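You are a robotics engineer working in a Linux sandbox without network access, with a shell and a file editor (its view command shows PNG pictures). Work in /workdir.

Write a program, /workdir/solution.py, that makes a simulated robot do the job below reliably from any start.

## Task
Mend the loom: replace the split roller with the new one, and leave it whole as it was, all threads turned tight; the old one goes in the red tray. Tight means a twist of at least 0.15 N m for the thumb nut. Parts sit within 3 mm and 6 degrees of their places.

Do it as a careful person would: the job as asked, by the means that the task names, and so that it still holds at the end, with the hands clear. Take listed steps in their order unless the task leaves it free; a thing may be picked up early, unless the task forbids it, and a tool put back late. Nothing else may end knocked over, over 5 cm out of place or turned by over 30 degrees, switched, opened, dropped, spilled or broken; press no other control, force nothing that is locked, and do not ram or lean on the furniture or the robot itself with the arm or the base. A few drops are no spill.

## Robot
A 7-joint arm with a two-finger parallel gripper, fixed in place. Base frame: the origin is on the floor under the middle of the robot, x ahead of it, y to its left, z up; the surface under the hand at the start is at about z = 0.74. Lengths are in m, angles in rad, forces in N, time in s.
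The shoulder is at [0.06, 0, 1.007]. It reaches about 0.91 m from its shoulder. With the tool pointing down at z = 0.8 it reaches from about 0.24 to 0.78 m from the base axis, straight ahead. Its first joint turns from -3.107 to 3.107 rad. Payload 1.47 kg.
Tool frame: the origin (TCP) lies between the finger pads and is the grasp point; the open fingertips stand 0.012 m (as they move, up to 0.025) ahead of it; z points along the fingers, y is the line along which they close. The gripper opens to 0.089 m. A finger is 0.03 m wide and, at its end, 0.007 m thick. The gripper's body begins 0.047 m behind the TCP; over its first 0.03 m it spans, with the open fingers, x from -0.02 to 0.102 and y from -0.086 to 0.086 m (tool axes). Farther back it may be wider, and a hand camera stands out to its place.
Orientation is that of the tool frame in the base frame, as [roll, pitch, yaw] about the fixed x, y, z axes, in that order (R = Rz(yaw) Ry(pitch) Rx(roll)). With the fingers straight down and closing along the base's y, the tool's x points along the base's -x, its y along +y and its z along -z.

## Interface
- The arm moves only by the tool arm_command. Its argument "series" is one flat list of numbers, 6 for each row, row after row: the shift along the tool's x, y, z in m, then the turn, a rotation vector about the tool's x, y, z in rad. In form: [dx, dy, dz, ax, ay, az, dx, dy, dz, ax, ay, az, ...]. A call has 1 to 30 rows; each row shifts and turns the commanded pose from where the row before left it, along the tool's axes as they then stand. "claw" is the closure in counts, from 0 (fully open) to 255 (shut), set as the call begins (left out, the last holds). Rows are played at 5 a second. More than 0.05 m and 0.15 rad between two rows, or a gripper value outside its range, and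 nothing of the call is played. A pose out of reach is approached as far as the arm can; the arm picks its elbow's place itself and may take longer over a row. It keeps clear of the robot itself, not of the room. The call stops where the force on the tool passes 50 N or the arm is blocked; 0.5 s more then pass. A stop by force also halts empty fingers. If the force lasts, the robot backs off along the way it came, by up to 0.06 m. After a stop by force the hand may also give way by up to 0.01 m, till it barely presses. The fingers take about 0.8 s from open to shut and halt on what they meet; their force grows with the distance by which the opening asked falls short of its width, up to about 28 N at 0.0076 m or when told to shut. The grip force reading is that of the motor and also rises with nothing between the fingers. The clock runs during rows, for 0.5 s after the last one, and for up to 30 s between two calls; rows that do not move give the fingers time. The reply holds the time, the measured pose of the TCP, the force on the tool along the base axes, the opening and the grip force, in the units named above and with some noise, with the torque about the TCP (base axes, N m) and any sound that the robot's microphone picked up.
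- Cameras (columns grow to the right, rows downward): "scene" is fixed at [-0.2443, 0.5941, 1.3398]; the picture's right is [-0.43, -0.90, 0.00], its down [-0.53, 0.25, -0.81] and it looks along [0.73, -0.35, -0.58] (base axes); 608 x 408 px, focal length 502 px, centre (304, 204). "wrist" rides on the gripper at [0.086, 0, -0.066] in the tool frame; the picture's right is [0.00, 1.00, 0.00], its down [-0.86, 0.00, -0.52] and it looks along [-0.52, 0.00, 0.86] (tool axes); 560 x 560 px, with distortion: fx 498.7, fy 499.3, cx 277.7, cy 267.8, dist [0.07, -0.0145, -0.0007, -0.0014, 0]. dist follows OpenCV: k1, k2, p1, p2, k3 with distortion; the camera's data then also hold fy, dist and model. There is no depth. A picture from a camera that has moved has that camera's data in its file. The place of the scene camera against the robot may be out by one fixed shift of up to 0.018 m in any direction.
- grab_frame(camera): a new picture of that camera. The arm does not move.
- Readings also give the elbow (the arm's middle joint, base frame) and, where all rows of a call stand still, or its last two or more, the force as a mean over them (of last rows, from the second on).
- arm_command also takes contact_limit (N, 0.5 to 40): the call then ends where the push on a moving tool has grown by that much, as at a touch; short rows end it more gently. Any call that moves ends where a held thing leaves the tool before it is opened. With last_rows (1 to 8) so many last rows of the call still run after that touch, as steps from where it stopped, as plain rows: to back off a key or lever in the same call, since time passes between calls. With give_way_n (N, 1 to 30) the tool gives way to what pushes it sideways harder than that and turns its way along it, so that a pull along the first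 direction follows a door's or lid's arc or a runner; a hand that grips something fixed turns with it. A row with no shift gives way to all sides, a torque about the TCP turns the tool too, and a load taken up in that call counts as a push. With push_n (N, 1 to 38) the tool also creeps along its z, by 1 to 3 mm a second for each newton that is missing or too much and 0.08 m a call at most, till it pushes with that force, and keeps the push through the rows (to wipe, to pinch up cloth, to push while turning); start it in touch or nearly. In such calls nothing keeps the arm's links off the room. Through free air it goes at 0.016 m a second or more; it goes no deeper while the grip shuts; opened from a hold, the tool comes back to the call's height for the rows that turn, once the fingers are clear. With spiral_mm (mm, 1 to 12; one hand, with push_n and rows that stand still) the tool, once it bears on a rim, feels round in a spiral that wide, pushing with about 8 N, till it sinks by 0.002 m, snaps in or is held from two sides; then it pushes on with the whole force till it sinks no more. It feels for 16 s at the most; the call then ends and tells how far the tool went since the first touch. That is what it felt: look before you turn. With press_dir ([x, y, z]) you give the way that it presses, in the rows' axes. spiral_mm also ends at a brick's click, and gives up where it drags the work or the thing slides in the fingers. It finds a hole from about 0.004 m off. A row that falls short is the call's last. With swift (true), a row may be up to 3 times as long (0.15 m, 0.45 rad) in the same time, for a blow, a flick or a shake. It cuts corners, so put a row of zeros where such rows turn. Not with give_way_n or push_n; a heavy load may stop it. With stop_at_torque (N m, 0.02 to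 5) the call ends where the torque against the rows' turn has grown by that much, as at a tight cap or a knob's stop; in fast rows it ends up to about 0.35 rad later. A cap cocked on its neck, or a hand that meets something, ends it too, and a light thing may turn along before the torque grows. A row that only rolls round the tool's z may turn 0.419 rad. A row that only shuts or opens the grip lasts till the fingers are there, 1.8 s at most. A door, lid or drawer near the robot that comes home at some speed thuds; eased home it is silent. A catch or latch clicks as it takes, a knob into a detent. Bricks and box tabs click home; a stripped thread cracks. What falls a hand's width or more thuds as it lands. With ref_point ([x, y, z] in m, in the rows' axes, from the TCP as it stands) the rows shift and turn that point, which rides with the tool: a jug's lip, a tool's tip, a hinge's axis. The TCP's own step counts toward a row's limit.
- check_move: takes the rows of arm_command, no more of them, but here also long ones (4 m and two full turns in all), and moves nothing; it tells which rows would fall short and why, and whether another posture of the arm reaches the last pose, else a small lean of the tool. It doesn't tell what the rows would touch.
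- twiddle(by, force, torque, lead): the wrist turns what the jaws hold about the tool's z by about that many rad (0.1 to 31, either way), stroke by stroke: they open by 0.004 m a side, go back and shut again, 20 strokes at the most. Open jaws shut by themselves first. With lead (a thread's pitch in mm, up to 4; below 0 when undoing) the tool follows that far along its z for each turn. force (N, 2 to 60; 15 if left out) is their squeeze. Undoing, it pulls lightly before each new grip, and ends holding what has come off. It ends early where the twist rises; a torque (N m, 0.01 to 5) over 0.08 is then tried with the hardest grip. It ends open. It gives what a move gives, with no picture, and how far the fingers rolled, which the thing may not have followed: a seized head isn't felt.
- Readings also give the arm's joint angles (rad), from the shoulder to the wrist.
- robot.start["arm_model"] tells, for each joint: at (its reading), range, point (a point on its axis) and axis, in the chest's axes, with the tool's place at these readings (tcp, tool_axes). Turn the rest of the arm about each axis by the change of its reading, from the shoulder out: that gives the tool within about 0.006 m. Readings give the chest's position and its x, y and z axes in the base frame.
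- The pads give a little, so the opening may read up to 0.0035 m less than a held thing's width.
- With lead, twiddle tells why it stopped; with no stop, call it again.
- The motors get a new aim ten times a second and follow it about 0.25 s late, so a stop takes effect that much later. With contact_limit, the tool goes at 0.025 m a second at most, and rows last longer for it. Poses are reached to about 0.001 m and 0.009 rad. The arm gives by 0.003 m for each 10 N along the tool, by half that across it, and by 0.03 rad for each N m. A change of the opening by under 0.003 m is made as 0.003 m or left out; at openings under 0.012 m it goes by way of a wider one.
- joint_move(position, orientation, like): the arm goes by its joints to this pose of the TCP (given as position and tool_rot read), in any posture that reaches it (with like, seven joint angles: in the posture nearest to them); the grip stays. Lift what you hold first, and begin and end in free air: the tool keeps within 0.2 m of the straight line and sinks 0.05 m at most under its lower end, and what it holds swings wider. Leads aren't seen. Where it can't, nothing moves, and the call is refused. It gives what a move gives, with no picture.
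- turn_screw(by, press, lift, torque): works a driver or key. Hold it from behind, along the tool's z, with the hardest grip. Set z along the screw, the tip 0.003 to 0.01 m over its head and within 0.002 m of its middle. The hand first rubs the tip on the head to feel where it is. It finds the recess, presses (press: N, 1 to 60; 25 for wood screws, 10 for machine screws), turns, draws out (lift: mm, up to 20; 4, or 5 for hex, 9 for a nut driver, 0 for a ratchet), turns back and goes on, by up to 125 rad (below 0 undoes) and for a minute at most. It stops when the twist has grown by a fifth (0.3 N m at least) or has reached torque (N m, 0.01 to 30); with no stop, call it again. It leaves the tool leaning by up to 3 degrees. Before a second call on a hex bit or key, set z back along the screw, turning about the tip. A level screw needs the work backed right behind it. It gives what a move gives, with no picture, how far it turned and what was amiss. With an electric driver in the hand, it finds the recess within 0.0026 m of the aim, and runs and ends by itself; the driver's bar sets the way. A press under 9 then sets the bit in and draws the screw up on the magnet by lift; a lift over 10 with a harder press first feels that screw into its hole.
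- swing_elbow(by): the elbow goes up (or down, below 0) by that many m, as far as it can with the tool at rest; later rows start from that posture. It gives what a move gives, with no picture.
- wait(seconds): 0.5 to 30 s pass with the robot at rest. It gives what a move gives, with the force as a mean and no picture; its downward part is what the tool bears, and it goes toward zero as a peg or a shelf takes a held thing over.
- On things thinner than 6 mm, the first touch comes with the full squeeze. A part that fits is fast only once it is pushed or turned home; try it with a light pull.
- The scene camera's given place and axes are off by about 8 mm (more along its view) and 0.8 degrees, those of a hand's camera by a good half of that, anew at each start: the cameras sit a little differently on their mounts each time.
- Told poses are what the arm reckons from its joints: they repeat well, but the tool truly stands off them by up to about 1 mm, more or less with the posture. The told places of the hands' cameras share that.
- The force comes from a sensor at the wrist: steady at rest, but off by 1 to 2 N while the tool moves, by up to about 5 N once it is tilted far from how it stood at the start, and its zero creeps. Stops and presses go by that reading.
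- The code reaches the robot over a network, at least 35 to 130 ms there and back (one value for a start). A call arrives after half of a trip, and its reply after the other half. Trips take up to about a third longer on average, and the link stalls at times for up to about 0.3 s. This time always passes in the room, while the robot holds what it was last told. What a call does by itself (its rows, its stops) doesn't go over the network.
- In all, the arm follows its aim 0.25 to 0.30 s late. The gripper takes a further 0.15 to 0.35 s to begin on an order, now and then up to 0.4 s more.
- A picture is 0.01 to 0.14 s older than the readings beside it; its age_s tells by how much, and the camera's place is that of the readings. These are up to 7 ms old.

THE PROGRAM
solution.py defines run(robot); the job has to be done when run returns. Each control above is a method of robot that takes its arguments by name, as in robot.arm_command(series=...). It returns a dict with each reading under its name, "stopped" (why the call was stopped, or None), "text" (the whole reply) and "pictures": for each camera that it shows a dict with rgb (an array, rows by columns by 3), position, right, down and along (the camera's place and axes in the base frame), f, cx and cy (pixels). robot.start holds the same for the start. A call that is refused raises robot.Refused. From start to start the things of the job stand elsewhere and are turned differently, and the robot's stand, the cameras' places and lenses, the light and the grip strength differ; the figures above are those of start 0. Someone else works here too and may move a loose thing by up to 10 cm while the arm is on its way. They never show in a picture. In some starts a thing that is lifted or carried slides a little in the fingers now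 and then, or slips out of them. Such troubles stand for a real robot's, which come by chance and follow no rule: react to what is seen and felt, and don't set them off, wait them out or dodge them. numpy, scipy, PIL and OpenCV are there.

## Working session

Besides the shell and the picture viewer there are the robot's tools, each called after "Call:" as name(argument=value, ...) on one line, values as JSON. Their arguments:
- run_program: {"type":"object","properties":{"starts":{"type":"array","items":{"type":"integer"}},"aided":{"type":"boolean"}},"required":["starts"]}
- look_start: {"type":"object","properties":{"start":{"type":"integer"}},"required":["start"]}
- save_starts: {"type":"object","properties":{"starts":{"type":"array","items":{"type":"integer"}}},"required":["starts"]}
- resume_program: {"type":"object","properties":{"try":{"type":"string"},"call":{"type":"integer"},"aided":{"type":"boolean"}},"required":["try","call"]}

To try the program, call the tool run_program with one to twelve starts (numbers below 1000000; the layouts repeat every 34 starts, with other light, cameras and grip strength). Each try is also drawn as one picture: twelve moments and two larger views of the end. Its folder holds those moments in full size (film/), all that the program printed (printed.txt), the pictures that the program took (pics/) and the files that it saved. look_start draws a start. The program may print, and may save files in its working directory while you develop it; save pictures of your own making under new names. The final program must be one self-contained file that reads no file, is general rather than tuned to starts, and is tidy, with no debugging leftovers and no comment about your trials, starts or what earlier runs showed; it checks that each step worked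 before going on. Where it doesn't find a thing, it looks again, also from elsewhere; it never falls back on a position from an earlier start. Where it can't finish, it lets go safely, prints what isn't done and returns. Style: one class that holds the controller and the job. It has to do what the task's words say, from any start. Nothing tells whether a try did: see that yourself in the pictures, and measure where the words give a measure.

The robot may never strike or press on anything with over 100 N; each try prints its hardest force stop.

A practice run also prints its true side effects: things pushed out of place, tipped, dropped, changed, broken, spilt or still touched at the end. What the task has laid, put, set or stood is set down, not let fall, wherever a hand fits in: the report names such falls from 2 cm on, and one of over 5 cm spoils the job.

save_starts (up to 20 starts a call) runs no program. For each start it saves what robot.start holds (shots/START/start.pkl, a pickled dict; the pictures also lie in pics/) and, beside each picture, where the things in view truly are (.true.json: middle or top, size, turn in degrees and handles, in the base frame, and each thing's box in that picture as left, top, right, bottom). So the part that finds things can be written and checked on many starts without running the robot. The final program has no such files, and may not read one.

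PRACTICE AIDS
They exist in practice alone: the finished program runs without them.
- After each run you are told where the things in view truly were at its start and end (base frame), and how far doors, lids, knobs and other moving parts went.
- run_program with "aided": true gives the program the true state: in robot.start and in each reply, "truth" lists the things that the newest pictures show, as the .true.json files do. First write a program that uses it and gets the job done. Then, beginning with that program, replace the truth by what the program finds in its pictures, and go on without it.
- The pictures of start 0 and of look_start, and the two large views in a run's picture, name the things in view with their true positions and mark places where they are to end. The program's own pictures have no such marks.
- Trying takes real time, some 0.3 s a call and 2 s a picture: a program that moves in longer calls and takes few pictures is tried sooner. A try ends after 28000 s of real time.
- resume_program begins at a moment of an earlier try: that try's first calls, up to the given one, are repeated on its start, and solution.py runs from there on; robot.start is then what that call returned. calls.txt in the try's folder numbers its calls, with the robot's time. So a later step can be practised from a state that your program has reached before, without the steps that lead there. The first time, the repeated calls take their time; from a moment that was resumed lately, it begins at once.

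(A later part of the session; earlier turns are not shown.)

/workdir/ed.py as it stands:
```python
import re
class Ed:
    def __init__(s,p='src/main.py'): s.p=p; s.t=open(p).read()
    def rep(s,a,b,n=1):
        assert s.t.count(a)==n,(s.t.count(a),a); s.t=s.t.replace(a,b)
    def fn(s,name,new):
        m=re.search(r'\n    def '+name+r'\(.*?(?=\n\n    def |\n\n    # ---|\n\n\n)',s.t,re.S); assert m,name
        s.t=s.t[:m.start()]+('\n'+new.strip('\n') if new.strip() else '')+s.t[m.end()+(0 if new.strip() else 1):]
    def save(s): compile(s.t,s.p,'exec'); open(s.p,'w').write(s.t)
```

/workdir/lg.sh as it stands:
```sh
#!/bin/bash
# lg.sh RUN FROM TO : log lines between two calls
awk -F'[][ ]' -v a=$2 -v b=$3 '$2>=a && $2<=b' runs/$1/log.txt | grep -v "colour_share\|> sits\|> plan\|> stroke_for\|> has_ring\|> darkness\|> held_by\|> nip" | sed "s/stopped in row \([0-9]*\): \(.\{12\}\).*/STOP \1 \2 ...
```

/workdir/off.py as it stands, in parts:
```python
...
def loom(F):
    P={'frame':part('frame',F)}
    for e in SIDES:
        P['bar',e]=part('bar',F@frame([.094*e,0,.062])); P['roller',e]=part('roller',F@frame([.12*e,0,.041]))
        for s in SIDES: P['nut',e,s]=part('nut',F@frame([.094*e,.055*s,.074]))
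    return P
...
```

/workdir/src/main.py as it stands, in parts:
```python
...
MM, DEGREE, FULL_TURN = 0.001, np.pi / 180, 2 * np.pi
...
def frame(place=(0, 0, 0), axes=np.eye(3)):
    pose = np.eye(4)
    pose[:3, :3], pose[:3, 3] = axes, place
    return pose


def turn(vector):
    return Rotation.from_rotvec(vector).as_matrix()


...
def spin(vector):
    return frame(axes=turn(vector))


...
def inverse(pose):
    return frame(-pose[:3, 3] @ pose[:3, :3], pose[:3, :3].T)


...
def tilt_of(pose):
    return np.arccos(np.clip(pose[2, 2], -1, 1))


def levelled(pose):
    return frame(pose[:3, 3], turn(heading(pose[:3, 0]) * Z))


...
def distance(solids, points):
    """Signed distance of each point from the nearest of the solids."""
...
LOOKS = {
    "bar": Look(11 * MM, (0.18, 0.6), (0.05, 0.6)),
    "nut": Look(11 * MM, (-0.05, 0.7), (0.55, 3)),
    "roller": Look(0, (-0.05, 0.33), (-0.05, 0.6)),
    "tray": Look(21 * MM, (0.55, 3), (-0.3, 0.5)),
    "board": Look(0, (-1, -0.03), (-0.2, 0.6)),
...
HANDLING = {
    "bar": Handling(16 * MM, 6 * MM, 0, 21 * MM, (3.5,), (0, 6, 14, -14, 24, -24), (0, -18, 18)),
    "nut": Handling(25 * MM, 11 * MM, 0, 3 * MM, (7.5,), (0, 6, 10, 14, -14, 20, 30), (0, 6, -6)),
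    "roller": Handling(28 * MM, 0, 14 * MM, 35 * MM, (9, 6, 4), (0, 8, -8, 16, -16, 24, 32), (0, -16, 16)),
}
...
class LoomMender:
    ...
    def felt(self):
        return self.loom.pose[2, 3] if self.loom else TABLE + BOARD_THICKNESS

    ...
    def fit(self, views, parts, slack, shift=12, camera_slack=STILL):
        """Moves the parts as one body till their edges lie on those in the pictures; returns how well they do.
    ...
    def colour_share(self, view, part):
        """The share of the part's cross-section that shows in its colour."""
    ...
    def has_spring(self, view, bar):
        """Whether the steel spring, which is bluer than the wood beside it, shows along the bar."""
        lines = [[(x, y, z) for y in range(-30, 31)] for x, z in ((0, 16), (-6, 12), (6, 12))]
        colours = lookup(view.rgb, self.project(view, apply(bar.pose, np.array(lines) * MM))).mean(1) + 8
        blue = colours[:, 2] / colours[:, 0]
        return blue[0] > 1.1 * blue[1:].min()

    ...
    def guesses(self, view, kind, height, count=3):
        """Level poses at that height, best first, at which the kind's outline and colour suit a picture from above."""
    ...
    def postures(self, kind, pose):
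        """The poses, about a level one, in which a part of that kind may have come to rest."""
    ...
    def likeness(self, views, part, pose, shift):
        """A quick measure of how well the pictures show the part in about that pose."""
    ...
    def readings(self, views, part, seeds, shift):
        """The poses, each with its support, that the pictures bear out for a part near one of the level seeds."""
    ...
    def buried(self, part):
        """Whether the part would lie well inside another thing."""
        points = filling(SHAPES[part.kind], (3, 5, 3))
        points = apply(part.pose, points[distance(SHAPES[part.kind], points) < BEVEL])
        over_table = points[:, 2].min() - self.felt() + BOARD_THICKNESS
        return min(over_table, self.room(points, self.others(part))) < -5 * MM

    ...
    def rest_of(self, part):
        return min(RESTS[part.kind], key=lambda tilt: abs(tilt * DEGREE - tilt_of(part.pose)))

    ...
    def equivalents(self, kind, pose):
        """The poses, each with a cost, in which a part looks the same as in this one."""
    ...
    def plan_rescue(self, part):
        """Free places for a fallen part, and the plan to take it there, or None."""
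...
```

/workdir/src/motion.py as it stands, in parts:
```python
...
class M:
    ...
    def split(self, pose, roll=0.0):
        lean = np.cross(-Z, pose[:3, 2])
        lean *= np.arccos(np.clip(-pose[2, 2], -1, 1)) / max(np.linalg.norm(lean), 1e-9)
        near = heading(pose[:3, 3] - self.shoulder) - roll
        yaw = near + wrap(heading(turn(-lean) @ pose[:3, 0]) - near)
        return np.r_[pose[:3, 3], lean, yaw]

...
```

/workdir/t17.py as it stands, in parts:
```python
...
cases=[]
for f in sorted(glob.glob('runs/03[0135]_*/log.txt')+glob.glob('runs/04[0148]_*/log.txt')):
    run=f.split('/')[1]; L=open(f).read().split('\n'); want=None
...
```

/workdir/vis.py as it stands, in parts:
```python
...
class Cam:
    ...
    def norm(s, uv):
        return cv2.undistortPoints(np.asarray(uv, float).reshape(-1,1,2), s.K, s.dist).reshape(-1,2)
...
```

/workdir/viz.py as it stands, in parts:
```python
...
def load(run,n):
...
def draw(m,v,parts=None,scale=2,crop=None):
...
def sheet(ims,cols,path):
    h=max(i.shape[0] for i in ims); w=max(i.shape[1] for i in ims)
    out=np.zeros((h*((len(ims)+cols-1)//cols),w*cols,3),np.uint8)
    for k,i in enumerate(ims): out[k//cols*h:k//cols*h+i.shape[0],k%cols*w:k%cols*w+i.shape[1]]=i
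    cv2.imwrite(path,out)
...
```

```bash
cd /workdir && ./lg.sh 051_start165 264 330 170 | grep -a "recognise" | head -20; python viz.py 051_start165 50 55 56 57 58 && python - <<'E'
import cv2,numpy as np
a=cv2.imread('/workdir/o.png'); b=cv2.imread('/workdir/o166.png')
cv2.imwrite('/workdir/o.png',cv2.resize(np.vstack([a,b]),None,fx=.85,fy=.85,interpolation=cv2.INTER_AREA))
E
```

```text
[264 544s] recognise [55] spring bar ('at', array([623.9, 351.3, 794.3]), 'tilt', 38.0, 'err', array([1.2, 0.5, 1.4])) cpu 9.6
[270 568s] recognise [56, 57, 58] spring bar False cpu 29.6
[272 601s] recognise [59] spring bar False cpu 10.1
[274 614s] recognise [60] spring bar False cpu 7.0
[276 624s] recognise [61] spring bar False cpu 10.0
[278 636s] recognise [62] spring bar False cpu 9.5
[280 649s] recognise [63] spring bar ('at', array([691.5, 279.1, 770.2]), 'tilt', 19.4, 'err', array([ 74.9, -77.8, -21.3])) cpu 10.9
[286 675s] recognise [64, 65, 66] spring bar False cpu 26.8
[288 705s] recognise [67] spring bar False cpu 4.7
[290 712s] recognise [68] spring bar False cpu 9.0
[292 724s] recognise [69] spring bar False cpu 8.8
[294 736s] recognise [70] spring bar False cpu 8.5
[301 754s] recognise [72] spring bar ('at', array([700. , 275.3, 804.9]), 'tilt', 164.9, 'err', array([ 79.4, -78. , -3.8])) cpu 10.2
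[307 779s] recognise [73, 74, 75] spring bar False cpu 27.5
[309 809s] recognise [76] spring bar ('at', array([624.2, 351. , 794.5]), 'tilt', 40.1, 'err', array([1.5, 0.4, 1.4])) cpu 8.9
[315 832s] recognise [77, 78, 79] spring bar False cpu 26.4
[317 862s] recognise [80] spring bar False cpu 9.5
[319 874s] recognise [81] spring bar False cpu 7.0
[321 884s] recognise [82] spring bar False cpu 9.2
[323 896s] recognise [83] spring bar False cpu 10.4
```

View /workdir/o.png

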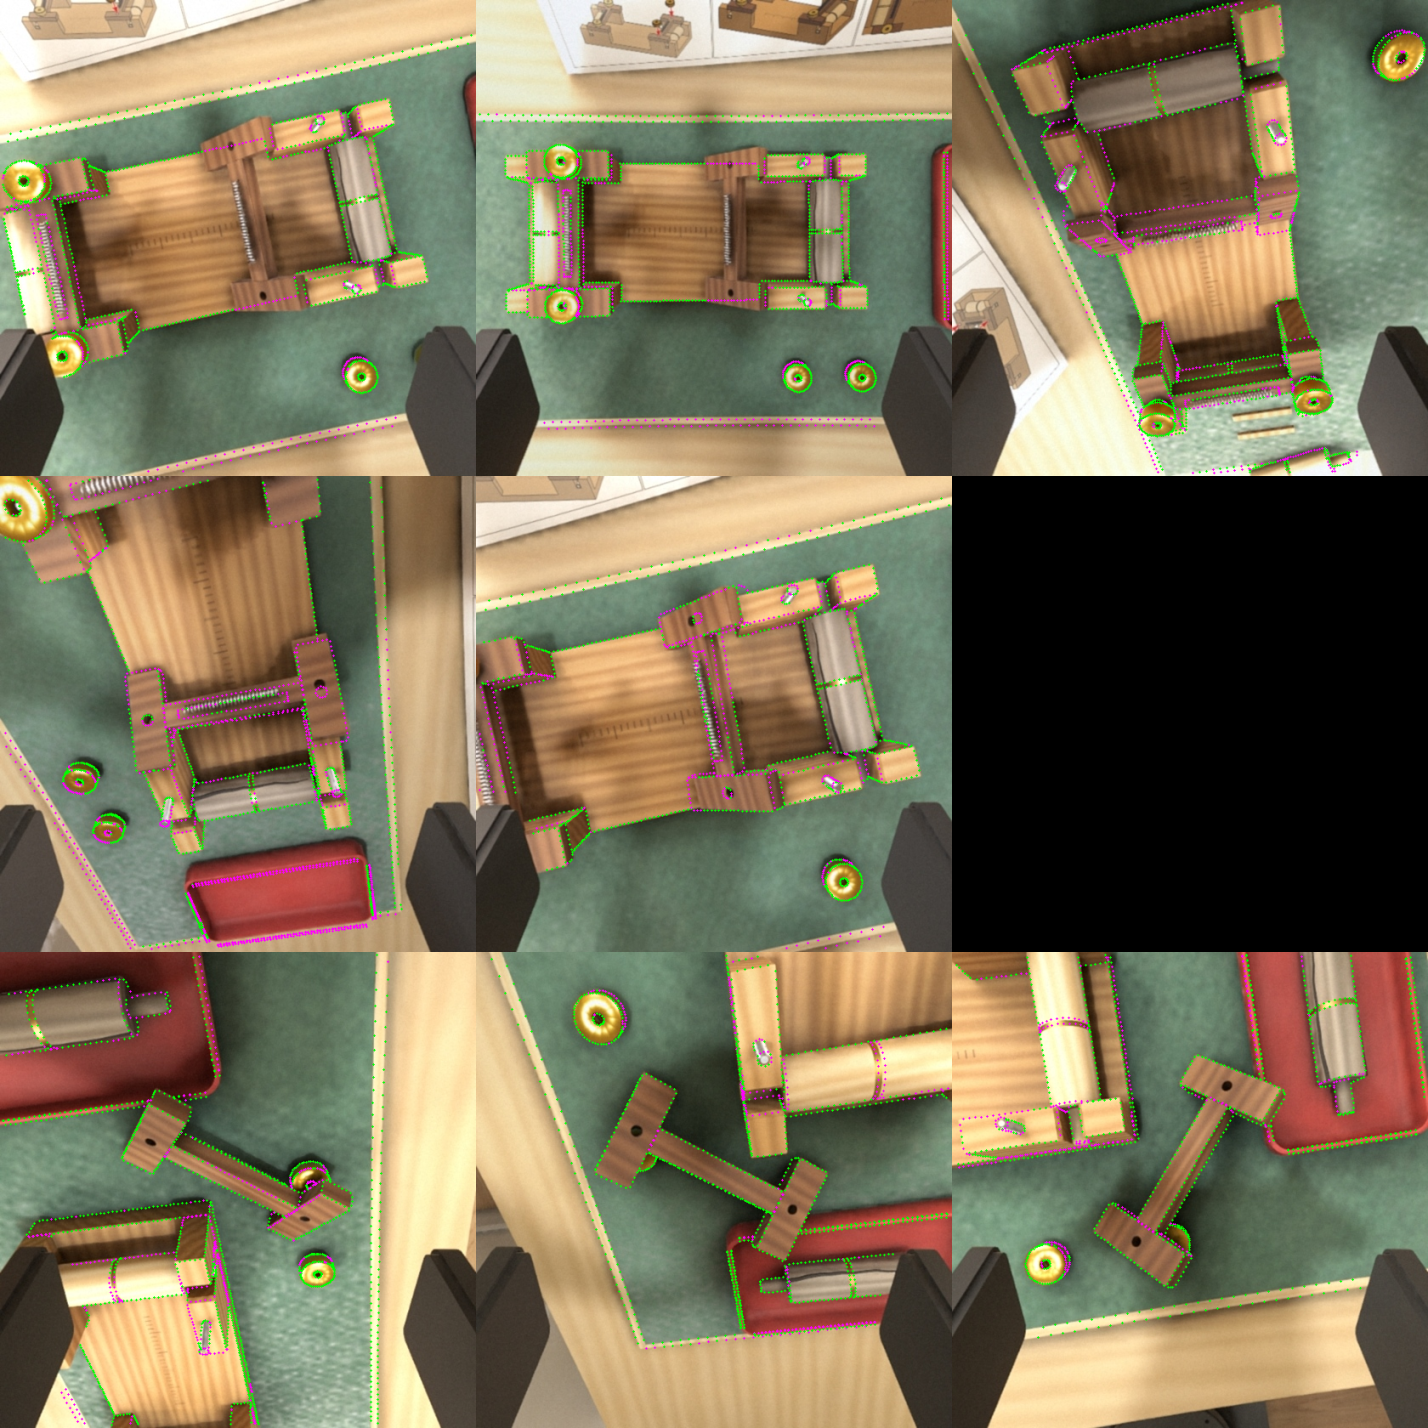

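```bash
cd /workdir && cat > t18.py <<'E'
from viz import *
run='051_start165'
ms=[load(run,n) for n in (56,57,58)]; m=ms[-1][0]; views=[v for _,v in ms]
part=[p for p in m.parts if p.name=='spring bar' and p.seat is None][0]
first=part.pose.copy()
print([t for t in views[-1].truth if t['name']=='spring bar'])
def desc(p):
    q=M.inverse(m.loom.pose)@p; return q[:3,3]*1000, M.Rotation.from_matrix(q[:3,:3]).as_euler('ZXY',degrees=True)
print('first',desc(first))
for sh in (22,8,4):
    part.pose=first; s=m.fit(views,[part],[.01,.01,.02,.15,.15,.15],sh); print(sh,s,desc(part.pose),m.colour_share(views[-1],part),m.has_spring(views[-1],part),m.buried(part))
    s=m.fit(views,[part],[.01,.01,.02,.15,.15,.15],2); print('  again',s,desc(part.pose),[round(m.likeness([v],part,part.pose,0),2) for v in views])
best=part.pose
sheet([draw(m,v,[part],2,(100,130,420,420)) for v in views],3,'o.png')
part.pose=None
for h in (0,18,40,65):
    for p in m.guesses(views[-1],'bar',m.felt()+h/1000): print(h,desc(p))
E
python t18.py
```

```text
[{'name': 'spring bar', 'centre': [0.524, 0.446, 0.823], 'size': [0.064, 0.132, 0.018], 'yaw': -45.0, 'tilt': 0, 'foot_top_z': [0.814, 0.832]}, {'name': 'spring bar', 'centre': [0.619, 0.355, 0.8], 'size': [0.064, 0.132, 0.018], 'yaw': -45.0, 'tilt': 46, 'foot_top_z': [0.77, 0.829]}]
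first (array([44.65,  2.68, 42.07]), array([176.94,   0.92,  37.94]))
22 0.4757085929348418 (array([44.22,  2.56, 41.17]), array([-179.83,   -0.23,   46.18])) 0.9230769230769231 True False
  again 0.4759106788228449 (array([44.22,  2.56, 41.16]), array([-179.82,   -0.24,   46.21])) [np.float64(0.47), np.float64(0.55), np.float64(0.5)]
8 0.47556408708975345 (array([44.21,  2.56, 41.17]), array([-179.83,   -0.23,   46.18])) 0.9230769230769231 True False
  again 0.47541303026410164 (array([44.22,  2.56, 41.16]), array([-179.83,   -0.24,   46.22])) [np.float64(0.47), np.float64(0.55), np.float64(0.51)]
4 0.40102305889997647 (array([44.59,  2.55, 40.68]), array([179.31,   0.01,  43.93])) 0.9615384615384616 True False
  again 0.47552519827494283 (array([44.22,  2.56, 41.16]), array([-179.83,   -0.24,   46.21])) [np.float64(0.47), np.float64(0.55), np.float64(0.5)]
0 (array([102.37,   9.24,   0.  ]), array([179.8,   0. ,   0. ]))
0 (array([-27.  ,  18.18,   0.  ]), array([89.8,  0. ,  0. ]))
0 (array([102.29, -11.97,   0.  ]), array([-177.2,    0. ,    0. ]))
18 (array([100.23,   5.  ,  18.  ]), array([179.8,   0. ,   0. ]))
18 (array([-35.5 ,  16.09,  18.  ]), array([89.8,  0. ,  0. ]))
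18 (array([-17.52,   0.11,  18.  ]), array([89.8,  0. ,  0. ]))
40 (array([94.91, -0.29, 40.  ]), array([179.8,   0. ,   0. ]))
40 (array([-30.23,   6.52,  40.  ]), array([86.8,  0. ,  0. ]))
40 (array([-10.08,   5.38,  40.  ]), array([86.8,  0. ,  0. ]))
65 (array([-18.57,   5.41,  65.  ]), array([89.8,  0. ,  0. ]))
65 (array([-16.5 ,  -9.45,  65.  ]), array([74.8,  0. ,  0. ]))
65 (array([-16.39,  20.25,  65.  ]), array([98.8,  0. ,  0. ]))
```

```bash
cd /workdir && cp src/main.py src/main_v9.py && cat > e47.py <<'E'
from ed import Ed
e=Ed()
e.rep('''    def guesses(self, view, kind, height, count=3):
        """Level poses at that height, best first, at which the kind's outline and colour suit a picture from above."""
''','''    def guesses(self, view, kind, height, count=3, roll=0):
        """Level poses at that height, best first, at which the kind's outline and colour suit a picture from above.

        With roll, the outline is that of a part which is rolled so far about its length, and looks narrower.
        """
''')
e.rep('''distance(section, patch @ turn(yaw * Z)) / cell''','''distance(section, patch @ turn(yaw * Z) / [np.cos(roll), 1, 1]) / cell''')
e.rep('''            pitches = [0] if kind == "tray" else range(-48, 49, 12)
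            angles = product([0], pitches, range(-36, 37, 18) if kind == "bar" else [0])
''','''            pitches = [0] if kind == "tray" else range(-48, 49, 12)
            rolls = range(-72, 73, 18) if kind == "bar" else [0]
            angles = [(0, pitch, roll) for pitch, roll in product(pitches, rolls) if abs(pitch) + abs(roll) < 85]
''')
e.rep('''Rotation.from_euler("ZXY", list(angles), degrees=True)''','''Rotation.from_euler("ZXY", angles, degrees=True)''')
e.fn('recognise','''
    def recognise(self, views, part):
        """Searches pictures, the last one from above, for a loose part; gives it the pose that fits best, or None."""
        def near(pose, shift):
            middle = frame(LOOKS[part.kind].level * Z)
            return self.readings(views, part, [levelled(pose @ middle) @ inverse(middle)], shift)

        last, part.pose, stereo = part.pose, None, len(views) > 1
        heights = [0] if part.kind == "tray" else HANDLING[part.kind].rest + np.array([0, 18, 40, 65]) * MM
        seeds = [pose for height in heights for pose in self.guesses(views[-1], part.kind, self.felt() + height)]
        if part.kind == "bar":
            seeds += self.guesses(views[-1], "bar", self.felt() + 35 * MM, roll=50 * DEGREE)
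        found = self.readings(views, part, seeds, 22 if stereo else 5) + (near(last, 22) if stereo else [])
        if found and stereo and part.kind == "nut":
            # A nut looks much the same from all sides: its tilt shows best once its place is known.
            found += near(max(found, key=by_score)[1], 8)
        part.pose = max([(0.42, None)] + found, key=by_score)[1]
        return part.pose is not None
''')
e.rep('''        """The poses, each with a cost, in which a part looks the same as in this one."""
''','''        """The poses, each with a cost, in which a part is to the fingers much the same as in this one."""
''')
e.rep('''        step = 180 if kind == "bar" else 30 if abs(pose[2, 2]) > 0.99 else 360
        return [(0, pose @ spin(yaw * DEGREE * Z)) for yaw in range(0, 360, step)]
''','''        if kind == "bar":
            # A bar that lies rolled may be gripped as if it were nearer to level.
            middle, lying = frame(HANDLING[kind].level * Z), np.arcsin(pose[2, 0]) * np.copysign(1, pose[2, 2])
            return [(abs(roll) * 15, pose @ middle @ spin(roll * Y) @ inverse(middle) @ spin(yaw * Z))
                    for roll in np.linspace(0, lying, 1 + int(abs(lying) / 0.15)) for yaw in (0, np.pi)]
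        return [(0, pose @ spin(yaw * DEGREE * Z)) for yaw in range(0, 360, 30 if abs(pose[2, 2]) > 0.99 else 360)]
''')
e.rep('''        if part.kind == "bar" and self.rest_of(part) == 180:
''','''        if part.kind == "bar" and tilt > 105:
''')
e.rep('''slanted if part.kind == "bar" and tilt > 60 else''','''slanted if part.kind == "bar" and abs(part.pose[2, 1]) > 0.85 else''')
e.rep('''        tipped = part.kind == "nut" and tilt_of(part.pose) > 0.3
        if not -(11 if tipped else 3) * MM < self.reading["grip_width"] - HANDLING[part.kind].width < 2 * MM:
''','''        least, most = (-11, 7) if part.kind != "roller" and tilt_of(part.pose) > 0.15 else (-3, 2)
        if not least * MM < self.reading["grip_width"] - HANDLING[part.kind].width < most * MM:
''')
e.save()
E
python e47.py && cat > t19.py <<'E'
from viz import *
import time
def prep(m,run):
    import glob
    st=pickle.load(open(sorted(glob.glob(f'runs/{run}/state*.pkl'))[-1],'rb'))[2]
    for a in ('shoulder','arm_length','hand_length','hand_offset'): setattr(m,a,st[a])
    m.failed=[]; m.held=None
def desc(m,p):
    q=M.inverse(m.loom.pose)@p; return q[:3,3]*1000, M.Rotation.from_matrix(q[:3,:3]).as_euler('ZXY',degrees=True)
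if __name__=='__main__':
  for run,singles,ns in (('051_start165',(50,51,55,59,63),(56,57,58)),('051_start166',(),(68,69,70))):
    for n in singles:
        m,v=load(run,n); part=[p for p in m.parts if p.name=='spring bar' and p.seat is None][0]; t=time.time()
        print(n,m.recognise([v],part) and desc(m,part.pose),round(time.time()-t))
    ms=[load(run,n) for n in ns]; m=ms[-1][0]; views=[v for _,v in ms]; prep(m,run)
    part=[p for p in m.parts if p.name=='spring bar' and p.seat is None][0]; t=time.time()
    print(ns,m.recognise(views,part) and desc(m,part.pose),round(time.time()-t))
    for c,p in m.equivalents('bar',part.pose): print('   ',round(c,1),desc(m,p))
    pl,ch=m.plan_rescue(part)
    print('plan',ch and (ch[0].cost,ch[0].opening,desc(m,ch[1]),'tool z',(ch[1]@ch[0].pose)[:3,2]),np.degrees(M.tilt_of(pl[0][1])),round(time.time()-t))
E
python t19.py
```

```text
50 False 12
51 False 12
55 (array([44.55,  2.66, 41.6 ]), array([179.9 ,   0.2 ,  47.09])) 11
59 False 12
63 (array([153.49,   0.59,  51.61]), array([-179.49,    1.37,  163.2 ])) 12
(56, 57, 58) (array([44.2 ,  2.56, 41.17]), array([-179.85,   -0.23,   46.03])) 42
    0.0 (array([44.2 ,  2.56, 41.17]), array([-179.85,   -0.23,   46.03]))
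    0.0 (array([44.2 ,  2.56, 41.17]), array([  0.15,   0.23, -46.03]))
    2.4 (array([43.48,  2.57, 40.53]), array([-179.85,   -0.23,   36.82]))
    2.4 (array([43.48,  2.57, 40.53]), array([  0.15,   0.23, -36.82]))
    4.8 (array([42.66,  2.56, 40.02]), array([-179.85,   -0.23,   27.62]))
    4.8 (array([42.66,  2.56, 40.02]), array([  0.15,   0.23, -27.62]))
    7.2 (array([41.78,  2.56, 39.64]), array([-179.85,   -0.23,   18.41]))
    7.2 (array([41.78,  2.56, 39.64]), array([  0.15,   0.23, -18.41]))
    9.6 (array([40.84,  2.56, 39.41]), array([-179.85,   -0.23,    9.21]))
    9.6 (array([40.84,  2.56, 39.41]), array([ 0.15,  0.23, -9.21]))
    12.0 (array([39.88,  2.56, 39.33]), array([-179.85,   -0.23,    0.  ]))
    12.0 (array([39.88,  2.56, 39.33]), array([ 0.15,  0.23, -0.  ]))
plan (0.0, 0.032, (array([43.48,  2.57, 40.53]), array([  0.15,   0.23, -36.82])), 'tool z', array([ 0.43, -0.42, -0.8 ])) 8.537736462515939e-07 43
(68, 69, 70) (array([174.62, -83.77,  25.63]), array([ 141.34,    0.  , -152.04])) 47
    0.0 (array([174.62, -83.77,  25.63]), array([ 141.34,    0.  , -152.04]))
    0.0 (array([174.62, -83.77,  25.63]), array([-38.66,  -0.  , 152.04]))
    2.4 (array([175.32, -84.33,  26.01]), array([ 141.34,    0.  , -161.36]))
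    2.4 (array([175.32, -84.33,  26.01]), array([-38.66,  -0.  , 161.36]))
    4.9 (array([176.06, -84.92,  26.25]), array([ 141.34,    0.  , -170.68]))
    4.9 (array([176.06, -84.92,  26.25]), array([-38.66,  -0.  , 170.68]))
    7.3 (array([176.81, -85.52,  26.33]), array([ 141.34,    0.  , -180.  ]))
    7.3 (array([176.81, -85.52,  26.33]), array([-38.66,  -0.  , 180.  ]))
plan (5.416666666666667, 0.032, (array([176.06, -84.92,  26.25]), array([-38.66,  -0.  , 170.68])), 'tool z', array([ 0.63, -0.06, -0.78])) 89.99999999999999 47
```

```bash
cd /workdir && cat > t20.py <<'E'
from t19 import *
run='051_start165'
if sys.argv[1]=='a':
  for ns in ((52,53,54),(64,65,66),(73,74,75)):
    ms=[load(run,n) for n in ns]; m=ms[-1][0]; views=[v for _,v in ms]
    part=[p for p in m.parts if p.name=='spring bar' and p.seat is None][0]; last=part.pose; part.pose=None
    mid=M.frame(.011*M.Z)
    r=m.readings(views,part,[M.levelled(last@mid)@M.inverse(mid)],22)
    print(ns,desc(m,last),[(round(s,2),desc(m,p)) for s,p in sorted(r,key=lambda x:-x[0])[:2]])
else:
  m0,_=load(run,56); 
  T=m0.loom.pose@M.frame(np.array([44.2,2.56,41.17])/1000,M.Rotation.from_euler('ZXY',[-179.85,-.23,46.1],degrees=True).as_matrix())
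  for n in (50,51,55,59,63):
    m,v=load(run,n); part=[p for p in m.parts if p.name=='spring bar' and p.seat is None][0]; part.pose=None
    print(n,[desc(m,p)[0].round() for p in m.guesses(v,'bar',m.felt()+.035,roll=.87)])
    part.pose=T; s=m.fit([v],[part],[.01,.01,.003,.15,.15,.15],5); print('   true',round(s,2),m.colour_share(v,part),m.has_spring(v,part),desc(m,part.pose), m.likeness([v],part,T,5))
E
python t20.py a & python t20.py b > b.txt; wait; cat b.txt
```

```text
(52, 53, 54) (array([152.71,   1.8 ,  52.43]), array([179.62,  -1.82, 165.06])) []
(64, 65, 66) (array([143.53,  -0.85,  17.92]), array([-179.45,    1.86,  -19.36])) []
(73, 74, 75) (array([151.99,   2.35,  52.58]), array([-179.93,   -0.24,  164.92])) []
50 [array([43.,  2., 35.]), array([105.,   0.,  35.]), array([-34.,  21.,  35.])]
   true 0.52 0.9487179487179487 True (array([44.38,  2.4 , 41.74]), array([179.98,  -0.03,  46.52])) 0.5351469428710622
51 [array([138.,   0.,  35.]), array([346., -39.,  35.]), array([56.,  0., 35.])]
   true 0.6 0.0 False (array([44.38,  2.34, 41.28]), array([-179.42,    1.18,   46.36])) 0.47388765463239174
55 [array([36.,  2., 35.]), array([104.,   0.,  35.]), array([135.,  -1.,  35.])]
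   true 0.54 0.9102564102564102 True (array([44.5 ,  2.66, 41.84]), array([179.89,   0.21,  46.97])) 0.5604578274670147
59 [array([-138.,   -0.,   35.]), array([-149.,   21.,   35.]), array([-102.,    2.,   35.])]
   true 0.0 0.0 False (array([44.2 ,  2.56, 41.17]), array([-179.85,   -0.23,   46.1 ])) 0.0
63 [array([348.,  66.,  35.]), array([303., 108.,  35.]), array([348.,  47.,  35.])]
   true 0.0 0.0 False (array([44.2 ,  2.56, 41.17]), array([-179.85,   -0.23,   46.1 ])) 0.0
```

```bash
cd /workdir && cat > t21.py <<'E'
from t19 import *
run='051_start165'
m,v=load(run,50); part=[p for p in m.parts if p.name=='spring bar' and p.seat is None][0]; part.pose=None
for h in (.03,.035,.04):
    part.pose=None
    seeds=m.guesses(v,'bar',m.felt()+h,roll=.87)
    P=[p for s in seeds for p in m.postures('bar',s)]; L=[m.likeness([v],part,p,5) for p in P]
    print(h,[(round(L[i],2),*[x.round() for x in desc(m,P[i])]) for i in np.argsort(L)[::-1][:4]])
    print([(round(s,2),desc(m,p)) for s,p in sorted(m.readings([v],part,seeds,5),key=lambda x:-x[0])[:2]])
part.pose=None
seeds=[p for h in (0,.018,.04,.065) for p in m.guesses(v,'bar',m.felt()+h)]
P=[p for s in seeds for p in m.postures('bar',s)]; L=[m.likeness([v],part,p,5) for p in P]
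print([(round(L[i],2),*[x.round() for x in desc(m,P[i])]) for i in np.argsort(L)[::-1][:10]])
E
python t21.py
```

```text
0.03 [(np.float64(0.42), array([109.,  -1.,  31.]), array([177.,  12.,  18.])), (np.float64(0.41), array([115.,   1.,  35.]), array([177.,   0.,  54.])), (np.float64(0.41), array([116.,   0.,  38.]), array([177.,   0.,  72.])), (np.float64(0.4), array([115.,  -1.,  35.]), array([177.,  12.,  54.]))]
[]
0.035 [(np.float64(0.47), array([108.,   2.,  36.]), array([180., -12.,  18.])), (np.float64(0.46), array([108.,   0.,  36.]), array([180.,   0.,  18.])), (np.float64(0.44), array([111.,   2.,  37.]), array([180., -12.,  36.])), (np.float64(0.44), array([114.,  -1.,  40.]), array([180.,  12.,  54.]))]
[]
0.04 [(np.float64(0.46), array([108.,   2.,  41.]), array([180., -12.,  18.])), (np.float64(0.45), array([111.,   0.,  42.]), array([180.,   0.,  36.])), (np.float64(0.44), array([108.,   0.,  41.]), array([180.,   0.,  18.])), (np.float64(0.43), array([111.,   2.,  42.]), array([180., -12.,  36.]))]
[]
[(np.float64(0.43), array([113.,  -9.,   8.]), array([-177.,   12.,   72.])), (np.float64(0.42), array([110.,   9.,   2.]), array([180., -12.,  36.])), (np.float64(0.42), array([107.,  10.,   1.]), array([180., -12.,  18.])), (np.float64(0.41), array([113.,   9.,   5.]), array([180., -12.,  54.])), (np.float64(0.41), array([114.,   8.,   8.]), array([180., -12.,  72.])), (np.float64(0.4), array([113.,   7.,   5.]), array([180.,   0.,  54.])), (np.float64(0.39), array([112.,  -9.,   5.]), array([-177.,   12.,   54.])), (np.float64(0.39), array([104.,  10.,   0.]), array([180., -12.,   0.])), (np.float64(0.39), array([48., -2., 20.]), array([177.,  12.,  36.])), (np.float64(0.38), array([48., -0., 20.]), array([177.,   0.,  36.]))]
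```

```bash
cd /workdir && cat > e48.py <<'E'
from ed import Ed
e=Ed()
e.rep('''        if part.kind == "bar":
            seeds += self.guesses(views[-1], "bar", self.felt() + 35 * MM, roll=50 * DEGREE)
        found = self.readings(views, part, seeds, 22 if stereo else 5) + (near(last, 22) if stereo else [])
''','''        hints = [last] if stereo else []
        if part.kind == "bar" and not stereo:
            hints = self.guesses(views[-1], "bar", self.felt() + 35 * MM, roll=50 * DEGREE)
        found = self.readings(views, part, seeds, 22 if stereo else 5)
        for hint in hints:
            found += near(hint, 22 if stereo else 12)
''')
e.save()
E
python e48.py && cat > t22.py <<'E'
"""all recorded recognitions of loose parts: new code against the log"""
from t19 import *
import re,glob
cases=[]
for f in sorted(glob.glob('runs/03[0135]_*/log.txt')+glob.glob('runs/04[0148]_*/log.txt')+glob.glob('runs/05[01]_*/log.txt')):
    run=f.split('/')[1]; k=0
    for l in open(f).read().split('\n'):
        m=re.search(r"recognise (\[[\d, ]+\]) (.*?) (False|\('at'.*\)) cpu",l)
        if m and m[2]==sys.argv[2] and eval(m[1])[0]>10:
            k+=1
            if k<=6 or '16' not in run[-3:-1]: cases.append((run,eval(m[1]),eval(m[3].replace('array','np.array'))))
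step=int(sys.argv[3]); cases=cases[::step]
print(len(cases),flush=True)
for run,ns,old in cases[int(sys.argv[1])::2]:
    ms=[load(run,n) for n in ns]; m=ms[-1][0]; views=[v for _,v in ms]
    P=[p for p in m.parts if p.name==sys.argv[2] and p.seat is None]; P=[p for p in P if p.lost] or P
    part=P[0]; r=m.recognise(views,part)
    new=r and (part.pose[:3,3]*1000,np.degrees(M.tilt_of(part.pose)))
    same=(not r and not old) or (r and old and np.linalg.norm(new[0]-old[1])<3 and abs(new[1]-old[3])<5)
    T=[(np.array(t['centre'])*1000,t['tilt']) for t in views[-1].truth if t['name'].split()[-1]==sys.argv[2].split()[-1] and 'centre' in t]
    if not same: print(run,ns,'old',old and (old[1],old[3]),'new',new,'truth',r and T and min(T,key=lambda t:np.linalg.norm(t[0]-new[0])),flush=True)
print('done')
E
(python t22.py 0 "spring bar" 1 > a0.txt 2>&1 & python t22.py 1 "spring bar" 1 > a1.txt 2>&1; wait); cat a0.txt a1.txt
```

```text
Still running in the background as job /tmp/bash_jobs.1000/eee164057c16 (pid 12084).
```

```bash
cd /workdir && sleep 400; cat a0.txt a1.txt
```

```text
248
033_start126 [37] old (array([466.4, 428.7, 775.6]), 2.4) new (array([465.66, 429.53, 784.5 ]), np.float64(169.48244382130437)) truth (array([467., 429., 779.]), 180)
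033_start126 [44] old (array([481.1, 413.3, 775.5]), 2.3) new (array([480.69, 413.52, 787.45]), np.float64(177.75686479239394)) truth (array([482., 413., 779.]), 180)
033_start126 [51] old (array([479.8, 413.4, 775.1]), 2.5) new (array([479.67, 413.67, 786.94]), np.float64(178.78544119460756)) truth (array([481., 413., 779.]), 180)
033_start126 [58] old (array([480.7, 413.8, 775.5]), 0.4) new (array([480.54, 413.73, 789.72]), np.float64(177.53038448954683)) truth (array([481., 413., 779.]), 180)
033_start126 [65] old (array([480.6, 413.6, 775.7]), 1.4) new (array([480.63, 414.04, 787.69]), np.float64(177.21183938193957)) truth (array([481., 413., 779.]), 180)
033_start126 [72] old (array([481.5, 414.2, 775.5]), 1.7) new (array([481.38, 414.64, 787.48]), np.float64(177.47849675478471)) truth (array([482., 414., 779.]), 180)
033_start126 [79] old (array([480.9, 414. , 775.4]), 2.4) new (array([480.48, 414.14, 787.38]), np.float64(178.19714663472715)) truth (array([481., 414., 779.]), 180)
033_start126 [86] old (array([481.3, 413.5, 775.7]), 2.1) new (array([481.33, 413.92, 787.68]), np.float64(177.71861249841135)) truth (array([482., 414., 779.]), 180)
033_start126 [94] old (array([480.7, 413.5, 775.6]), 2.6) new (array([480.81, 414.  , 787.55]), np.float64(177.4628579552165)) truth (array([481., 413., 779.]), 180)
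033_start126 [101] old (array([480.6, 414.4, 775.4]), 0.6) new (array([480.77, 414.38, 787.35]), np.float64(179.39484211135147)) truth (array([482., 414., 779.]), 180)
033_start126 [108] old (array([480.4, 413.7, 775.6]), 2.5) new (array([480.52, 414.23, 787.55]), np.float64(177.93019177792763)) truth (array([481., 413., 779.]), 180)
033_start126 [115] old (array([480. , 414.1, 775.1]), 1.4) new (array([479.83, 413.94, 789.44]), np.float64(177.59510651933078)) truth (array([481., 414., 779.]), 180)
033_start126 [122] old (array([480.9, 413.2, 775.8]), 1.5) new (array([480.16, 413.04, 790.75]), np.float64(176.04009260266582)) truth (array([481., 413., 779.]), 180)
033_start126 [129] old (array([481.1, 413.8, 775.6]), 2.3) new (array([481.03, 414.14, 787.41]), np.float64(178.99851829609503)) truth (array([482., 414., 779.]), 180)
033_start126 [136] old (array([480.9, 413.1, 775.4]), 2.6) new (array([480.74, 413.67, 787.31]), np.float64(177.4180779218658)) truth (array([481., 413., 779.]), 180)
033_start126 [143] old (array([480.9, 413.3, 775.7]), 2.1) new (array([480.99, 413.76, 787.61]), np.float64(177.86771702118193)) truth (array([481., 413., 779.]), 180)
033_start126 [151] old (array([480.4, 413.2, 775.2]), 2.7) new (array([480.27, 413.76, 787.16]), np.float64(177.29384665781774)) truth (array([481., 413., 779.]), 180)
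033_start126 [158] old (array([480.7, 413.5, 775.7]), 2.9) new (array([480.79, 414.09, 787.55]), np.float64(177.59617473593877)) truth (array([482., 413., 779.]), 180)
033_start126 [165] old (array([480.3, 413.4, 775.4]), 2.5) new (array([480.28, 413.89, 787.28]), np.float64(178.04016780687044)) truth (array([481., 413., 779.]), 180)
033_start126 [172] old (array([480.9, 413.3, 775.4]), 3.3) new (array([480.86, 413.98, 787.38]), np.float64(176.69572930982127)) truth (array([481., 413., 779.]), 180)
033_start126 [179] old (array([480.6, 413.5, 775.1]), 1.3) new (array([480.4 , 413.63, 787.09]), np.float64(178.7076273026208)) truth (array([481., 413., 779.]), 180)
033_start126 [186] old (array([480.5, 413.4, 775.6]), 3.1) new (array([480.55, 413.98, 787.49]), np.float64(177.4810004262026)) truth (array([481., 413., 779.]), 180)
033_start126 [193] old (array([480.9, 413.1, 775.4]), 1.6) new (array([481.36, 414.16, 791.72]), np.float64(174.03281148091614)) truth (array([481., 413., 779.]), 180)
033_start126 [200] old (array([480.8, 413.3, 775.3]), 2.9) new (array([480.81, 413.85, 787.25]), np.float64(177.2297760905128)) truth (array([481., 413., 779.]), 180)
033_start126 [208] old (array([480.7, 413.3, 775.5]), 2.8) new (array([480.77, 413.87, 787.43]), np.float64(177.27081135283208)) truth (array([481., 413., 779.]), 180)
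033_start126 [215] old (array([481.1, 413.4, 775.2]), 1.6) new (array([480.8 , 413.61, 787.12]), np.float64(178.45924813032383)) truth (array([482., 413., 779.]), 180)
033_start126 [222] old (array([481.3, 413.8, 775.2]), 1.5) new (array([481.02, 413.89, 787.17]), np.float64(178.55615055362065)) truth (array([482., 414., 779.]), 180)
033_start126 [229] old (array([480.6, 414. , 775.4]), 1.8) new (array([480.69, 414.34, 787.26]), np.float64(178.10285486649497)) truth (array([481., 414., 779.]), 180)
033_start126 [236] old (array([481.1, 413.5, 775.6]), 2.1) new (array([481.13, 413.93, 787.3 ]), np.float64(178.81557361965733)) truth (array([482., 413., 779.]), 180)
033_start126 [243] old (array([480.4, 414.2, 775.3]), 1.1) new (array([480.64, 414.23, 787.27]), np.float64(178.9057795619266)) truth (array([482., 414., 779.]), 180)
033_start126 [250] old (array([480.8, 413.6, 775.8]), 2.8) new (array([480.74, 414.11, 787.59]), np.float64(178.75444628367845)) truth (array([482., 414., 779.]), 180)
033_start126 [257] old (array([481.1, 413.4, 775.3]), 1.3) new (array([481.09, 413.75, 787.53]), np.float64(177.94911712782164)) truth (array([481., 413., 779.]), 180)
033_start126 [265] old (array([480.6, 414. , 775.4]), 0.4) new (array([480.92, 414.19, 787.36]), np.float64(177.52087080748856)) truth (array([482., 414., 779.]), 180)
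033_start126 [272] old (array([480.2, 413.2, 775.4]), 2.0) new (array([479.98, 413.55, 787.33]), np.float64(177.9553123292235)) truth (array([481., 413., 779.]), 180)
033_start126 [279] old (array([480.9, 413.5, 775.6]), 2.9) new (array([480.84, 414.14, 787.57]), np.float64(177.11259893227322)) truth (array([481., 413., 779.]), 180)
033_start126 [286] old (array([481.4, 413.6, 775.8]), 3.1) new (array([481.33, 414.2 , 787.74]), np.float64(176.89095959325755)) truth (array([482., 414., 779.]), 180)
033_start126 [293] old (array([481. , 413.1, 775.7]), 2.8) new (array([481.01, 413.66, 787.64]), np.float64(177.17793825774845)) truth (array([482., 413., 779.]), 180)
033_start126 [300] old (array([481.3, 413.7, 775.5]), 1.5) new (array([481.91, 414.84, 791.96]), np.float64(173.7615215972378)) truth (array([482., 414., 779.]), 180)
033_start126 [307] old (array([481.7, 413.3, 775.7]), 2.7) new (array([481.66, 413.78, 787.6 ]), np.float64(177.71835181840976)) truth (array([482., 413., 779.]), 180)
033_start126 [314] old (array([481.2, 413.3, 775.4]), 1.4) new (array([481.91, 414.54, 792.07]), np.float64(173.537501839369)) truth (array([482., 413., 779.]), 180)
033_start126 [320] old (array([482.7, 412.8, 775.5]), 1.4) new (array([482.95, 412.7 , 787.4 ]), np.float64(178.55145981941703)) truth (array([484., 412., 779.]), 180)
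033_start126 [327] old (array([481.3, 413.8, 775.4]), 1.6) new (array([481.19, 414.24, 787.42]), np.float64(177.2595617801045)) truth (array([482., 414., 779.]), 180)
033_start126 [334] old (array([480.1, 413.7, 775.2]), 1.1) new (array([479.6 , 413.08, 791.05]), np.float64(175.07896492343778)) truth (array([481., 413., 779.]), 180)
033_start126 [341] old (array([481.1, 414.1, 775.4]), 1.1) new (array([481.12, 414.5 , 787.48]), np.float64(178.6027783615766)) truth (array([482., 414., 779.]), 180)
033_start126 [348] old (array([481.3, 414.3, 775.1]), 1.1) new (array([481.16, 414.48, 787.06]), np.float64(178.861037713261)) truth (array([482., 414., 779.]), 180)
033_start126 [355] old (array([481. , 413.9, 775.4]), 2.7) new (array([481.01, 414.46, 787.38]), np.float64(177.28990316471425)) truth (array([482., 414., 779.]), 180)
033_start126 [361] old (array([491. , 404.4, 775. ]), 4.4) new (array([491.29, 406.13, 792.12]), np.float64(172.49668753530972)) truth (array([491., 405., 779.]), 180)
033_start126 [368] old (array([481.4, 414. , 775.6]), 1.5) new (array([481.15, 414.17, 787.49]), np.float64(178.60360332409832)) truth (array([482., 414., 779.]), 180)
033_start126 [375] old (array([481.2, 413.6, 775.3]), 1.8) new (array([480.82, 413.71, 787.23]), np.float64(178.30243682881334)) truth (array([482., 413., 779.]), 180)
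033_start126 [382] old (array([480.8, 413.1, 775.6]), 3.1) new (array([481.66, 414.65, 792.75]), np.float64(172.4141795022675)) truth (array([482., 413., 779.]), 180)
033_start126 [389] old (array([481.6, 413.5, 775.4]), 1.6) new (array([481.5 , 413.99, 787.52]), np.float64(177.2095943894207)) truth (array([482., 413., 779.]), 180)
033_start126 [396] old (array([481.2, 414. , 775.6]), 1.8) new (array([481.23, 414.35, 787.5 ]), np.float64(178.69679524471266)) truth (array([482., 414., 779.]), 180)
033_start126 [403] old (array([481. , 413.9, 775.6]), 2.7) new (array([481.05, 414.57, 790.13]), np.float64(176.70574409369544)) truth (array([482., 414., 779.]), 180)
033_start126 [410] old (array([481.4, 413.2, 775.6]), 2.8) new (array([481.32, 413.75, 787.48]), np.float64(177.1708378762864)) truth (array([482., 413., 779.]), 180)
033_start126 [418] old (array([481.2, 414.1, 775.2]), 1.2) new (array([481.2 , 414.42, 787.26]), np.float64(178.63144956578452)) truth (array([482., 414., 779.]), 180)
033_start126 [425] old (array([480.9, 413.4, 775.3]), 2.6) new (array([481.54, 414.59, 791.95]), np.float64(173.79222253617297)) truth (array([482., 413., 779.]), 180)
033_start126 [432] old (array([481.8, 414. , 775.1]), 1.5) new (array([481.54, 414.06, 787.06]), np.float64(178.5912148352945)) truth (array([483., 414., 779.]), 180)
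033_start126 [439] old (array([480.5, 413.4, 775.7]), 2.6) new (array([480.6 , 413.94, 787.66]), np.float64(177.44917676060592)) truth (array([481., 413., 779.]), 180)
033_start126 [446] old (array([480.5, 413.5, 775.3]), 1.8) new (array([481.65, 414.62, 792.14]), np.float64(172.78319044367487)) truth (array([481., 413., 779.]), 180)
033_start126 [453] old (array([481.4, 413.6, 775.3]), 2.3) new (array([481.18, 413.89, 787.2 ]), np.float64(177.99578807315336)) truth (array([482., 413., 779.]), 180)
033_start126 [460] old (array([481. , 413.3, 775.7]), 2.9) new (array([480.97, 413.86, 787.64]), np.float64(177.59706698026517)) truth (array([482., 413., 779.]), 180)
033_start126 [467] old (array([481.4, 412.8, 776.1]), 2.8) new (array([481.97, 414.03, 792.22]), np.float64(174.02749098560474)) truth (array([482., 413., 779.]), 180)
033_start126 [475] old (array([480.6, 413.3, 775.2]), 2.7) new (array([480.55, 413.81, 787.02]), np.float64(178.66018256782755)) truth (array([481., 413., 779.]), 180)
033_start126 [482] old (array([480.3, 413.8, 775.5]), 2.7) new (array([480.2 , 414.41, 787.42]), np.float64(177.23633928040425)) truth (array([481., 414., 779.]), 180)
033_start129 [67] old (array([371.4, 464.1, 776.3]), 0.4) new (array([371.38, 464.22, 788.25]), np.float64(179.5122472385117)) truth (array([371., 464., 779.]), 180)
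035_start131 [50] old (array([581.8, 391.1, 788.7]), 179.3) new (array([581.71, 391.85, 785.88]), np.float64(170.20974519373422)) truth (array([580., 390., 779.]), 180)
035_start132 [47] old (array([437.6, 540.2, 787.4]), 179.0) new (array([436.14, 539.06, 796.84]), np.float64(169.9464900907733)) truth (array([437., 539., 779.]), 180)
248
033_start126 [38, 39, 40] old (array([466.1, 429.1, 775.4]), 0.1) new (array([466.1 , 429.1 , 787.36]), np.float64(179.89897308915104)) truth (array([467., 429., 779.]), 180)
033_start126 [45, 46, 47] old (array([480.8, 413.3, 775.4]), 0.1) new (array([480.84, 413.25, 787.4 ]), np.float64(179.97244911999897)) truth (array([482., 413., 779.]), 180)
033_start126 [52, 53, 54] old (array([480.1, 413.6, 775.7]), 0.1) new (array([480.03, 413.58, 787.74]), np.float64(179.88061364562952)) truth (array([481., 413., 779.]), 180)
033_start126 [59, 60, 61] old (array([480.5, 413.4, 775.7]), 0.0) new (array([480.53, 413.4 , 787.65]), np.float64(179.96182493666305)) truth (array([481., 413., 779.]), 180)
033_start126 [66, 67, 68] old (array([480.3, 413.7, 775.7]), 0.1) new (array([480.27, 413.73, 787.66]), np.float64(179.82546833344904)) truth (array([481., 413., 779.]), 180)
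033_start126 [73, 74, 75] old (array([481. , 414.5, 775.5]), 0.0) new (array([481.  , 414.46, 787.54]), np.float64(179.94485912854634)) truth (array([482., 414., 779.]), 180)
033_start126 [80, 81, 82] old (array([480.4, 413.9, 775.9]), 0.1) new (array([480.36, 413.94, 787.88]), np.float64(179.78888491639142)) truth (array([481., 414., 779.]), 180)
033_start126 [87, 88, 89] old (array([480.8, 413.7, 775.6]), 0.1) new (array([480.73, 413.7 , 787.6 ]), np.float64(179.93747422048742)) truth (array([482., 414., 779.]), 180)
033_start126 [95, 96, 97] old (array([480.4, 413.6, 775.5]), 0.1) new (array([480.4 , 413.61, 787.52]), np.float64(179.7840509295598)) truth (array([481., 413., 779.]), 180)
033_start126 [102, 103, 104] old (array([480.7, 414.2, 775.5]), 0.2) new (array([480.68, 414.21, 787.51]), np.float64(179.87377702079687)) truth (array([482., 414., 779.]), 180)
033_start126 [109, 110, 111] old (array([480.4, 413.7, 775.7]), 0.2) new (array([480.45, 413.73, 787.66]), np.float64(179.91987091531368)) truth (array([481., 413., 779.]), 180)
033_start126 [116, 117, 118] old (array([480.5, 413.9, 775.7]), 0.1) new (array([480.44, 413.86, 787.7 ]), np.float64(179.94501157544326)) truth (array([481., 414., 779.]), 180)
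033_start126 [123, 124, 125] old (array([480.4, 413.5, 775.9]), 0.2) new (array([480.46, 413.48, 787.92]), np.float64(179.81026997028673)) truth (array([481., 413., 779.]), 180)
033_start126 [130, 131, 132] old (array([480.9, 414.2, 775.9]), 0.1) new (array([480.87, 414.2 , 787.86]), np.float64(179.87278188793363)) truth (array([482., 414., 779.]), 180)
033_start126 [137, 138, 139] old (array([480.5, 413.6, 775.6]), 0.0) new (array([480.54, 413.63, 787.56]), np.float64(179.9575779521895)) truth (array([481., 413., 779.]), 180)
033_start126 [144, 145, 146] old (array([480.6, 413.6, 775.8]), 0.1) new (array([480.63, 413.62, 787.79]), np.float64(179.95679022658948)) truth (array([481., 413., 779.]), 180)
033_start126 [152, 153, 154] old (array([480.4, 413.3, 775.8]), 0.1) new (array([480.36, 413.38, 787.84]), np.float64(179.93181082957574)) truth (array([481., 413., 779.]), 180)
033_start126 [159, 160, 161] old (array([480.6, 413.7, 775.4]), 0.0) new (array([480.61, 413.65, 787.41]), np.float64(179.9720010017078)) truth (array([482., 413., 779.]), 180)
033_start126 [166, 167, 168] old (array([480.1, 413.7, 775.2]), 0.1) new (array([480.18, 413.69, 787.2 ]), np.float64(179.88898430695187)) truth (array([481., 413., 779.]), 180)
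033_start126 [173, 174, 175] old (array([480.3, 413.2, 775.2]), 0.1) new (array([480.31, 413.27, 787.22]), np.float64(179.92672966030898)) truth (array([481., 413., 779.]), 180)
033_start126 [180, 181, 182] old (array([480.2, 413.6, 775.5]), 0.1) new (array([480.16, 413.61, 787.46]), np.float64(179.95015732531684)) truth (array([481., 413., 779.]), 180)
033_start126 [187, 188, 189] old (array([480.2, 413.8, 775.3]), 0.2) new (array([480.21, 413.81, 787.27]), np.float64(179.7753567199642)) truth (array([481., 413., 779.]), 180)
033_start126 [194, 195, 196] old (array([480.4, 413.3, 774.9]), 0.1) new (array([480.4 , 413.35, 786.89]), np.float64(179.8774571187153)) truth (array([481., 413., 779.]), 180)
033_start126 [201, 202, 203] old (array([480.1, 413.4, 775.2]), 0.2) new (array([480.1 , 413.34, 787.21]), np.float64(179.940002961145)) truth (array([481., 413., 779.]), 180)
033_start126 [209, 210, 211] old (array([480.3, 413.6, 775.4]), 0.1) new (array([480.32, 413.61, 787.43]), np.float64(179.8704363783822)) truth (array([481., 413., 779.]), 180)
033_start126 [216, 217, 218] old (array([480.6, 413.6, 775.2]), 0.0) new (array([480.64, 413.63, 787.22]), np.float64(179.97040063689803)) truth (array([482., 413., 779.]), 180)
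033_start126 [223, 224, 225] old (array([480.9, 414. , 775.3]), 0.1) new (array([480.89, 414.01, 787.29]), np.float64(179.7935568358389)) truth (array([482., 414., 779.]), 180)
033_start126 [230, 231, 232] old (array([480.3, 414. , 775.7]), 0.1) new (array([480.24, 414.  , 787.69]), np.float64(179.91847345865864)) truth (array([481., 414., 779.]), 180)
033_start126 [237, 238, 239] old (array([481. , 413.6, 775.4]), 0.1) new (array([481.  , 413.66, 787.43]), np.float64(179.95020150732208)) truth (array([482., 413., 779.]), 180)
033_start126 [244, 245, 246] old (array([480.7, 413.9, 775.7]), 0.0) new (array([480.7 , 413.86, 787.71]), np.float64(179.97384532061236)) truth (array([482., 414., 779.]), 180)
```

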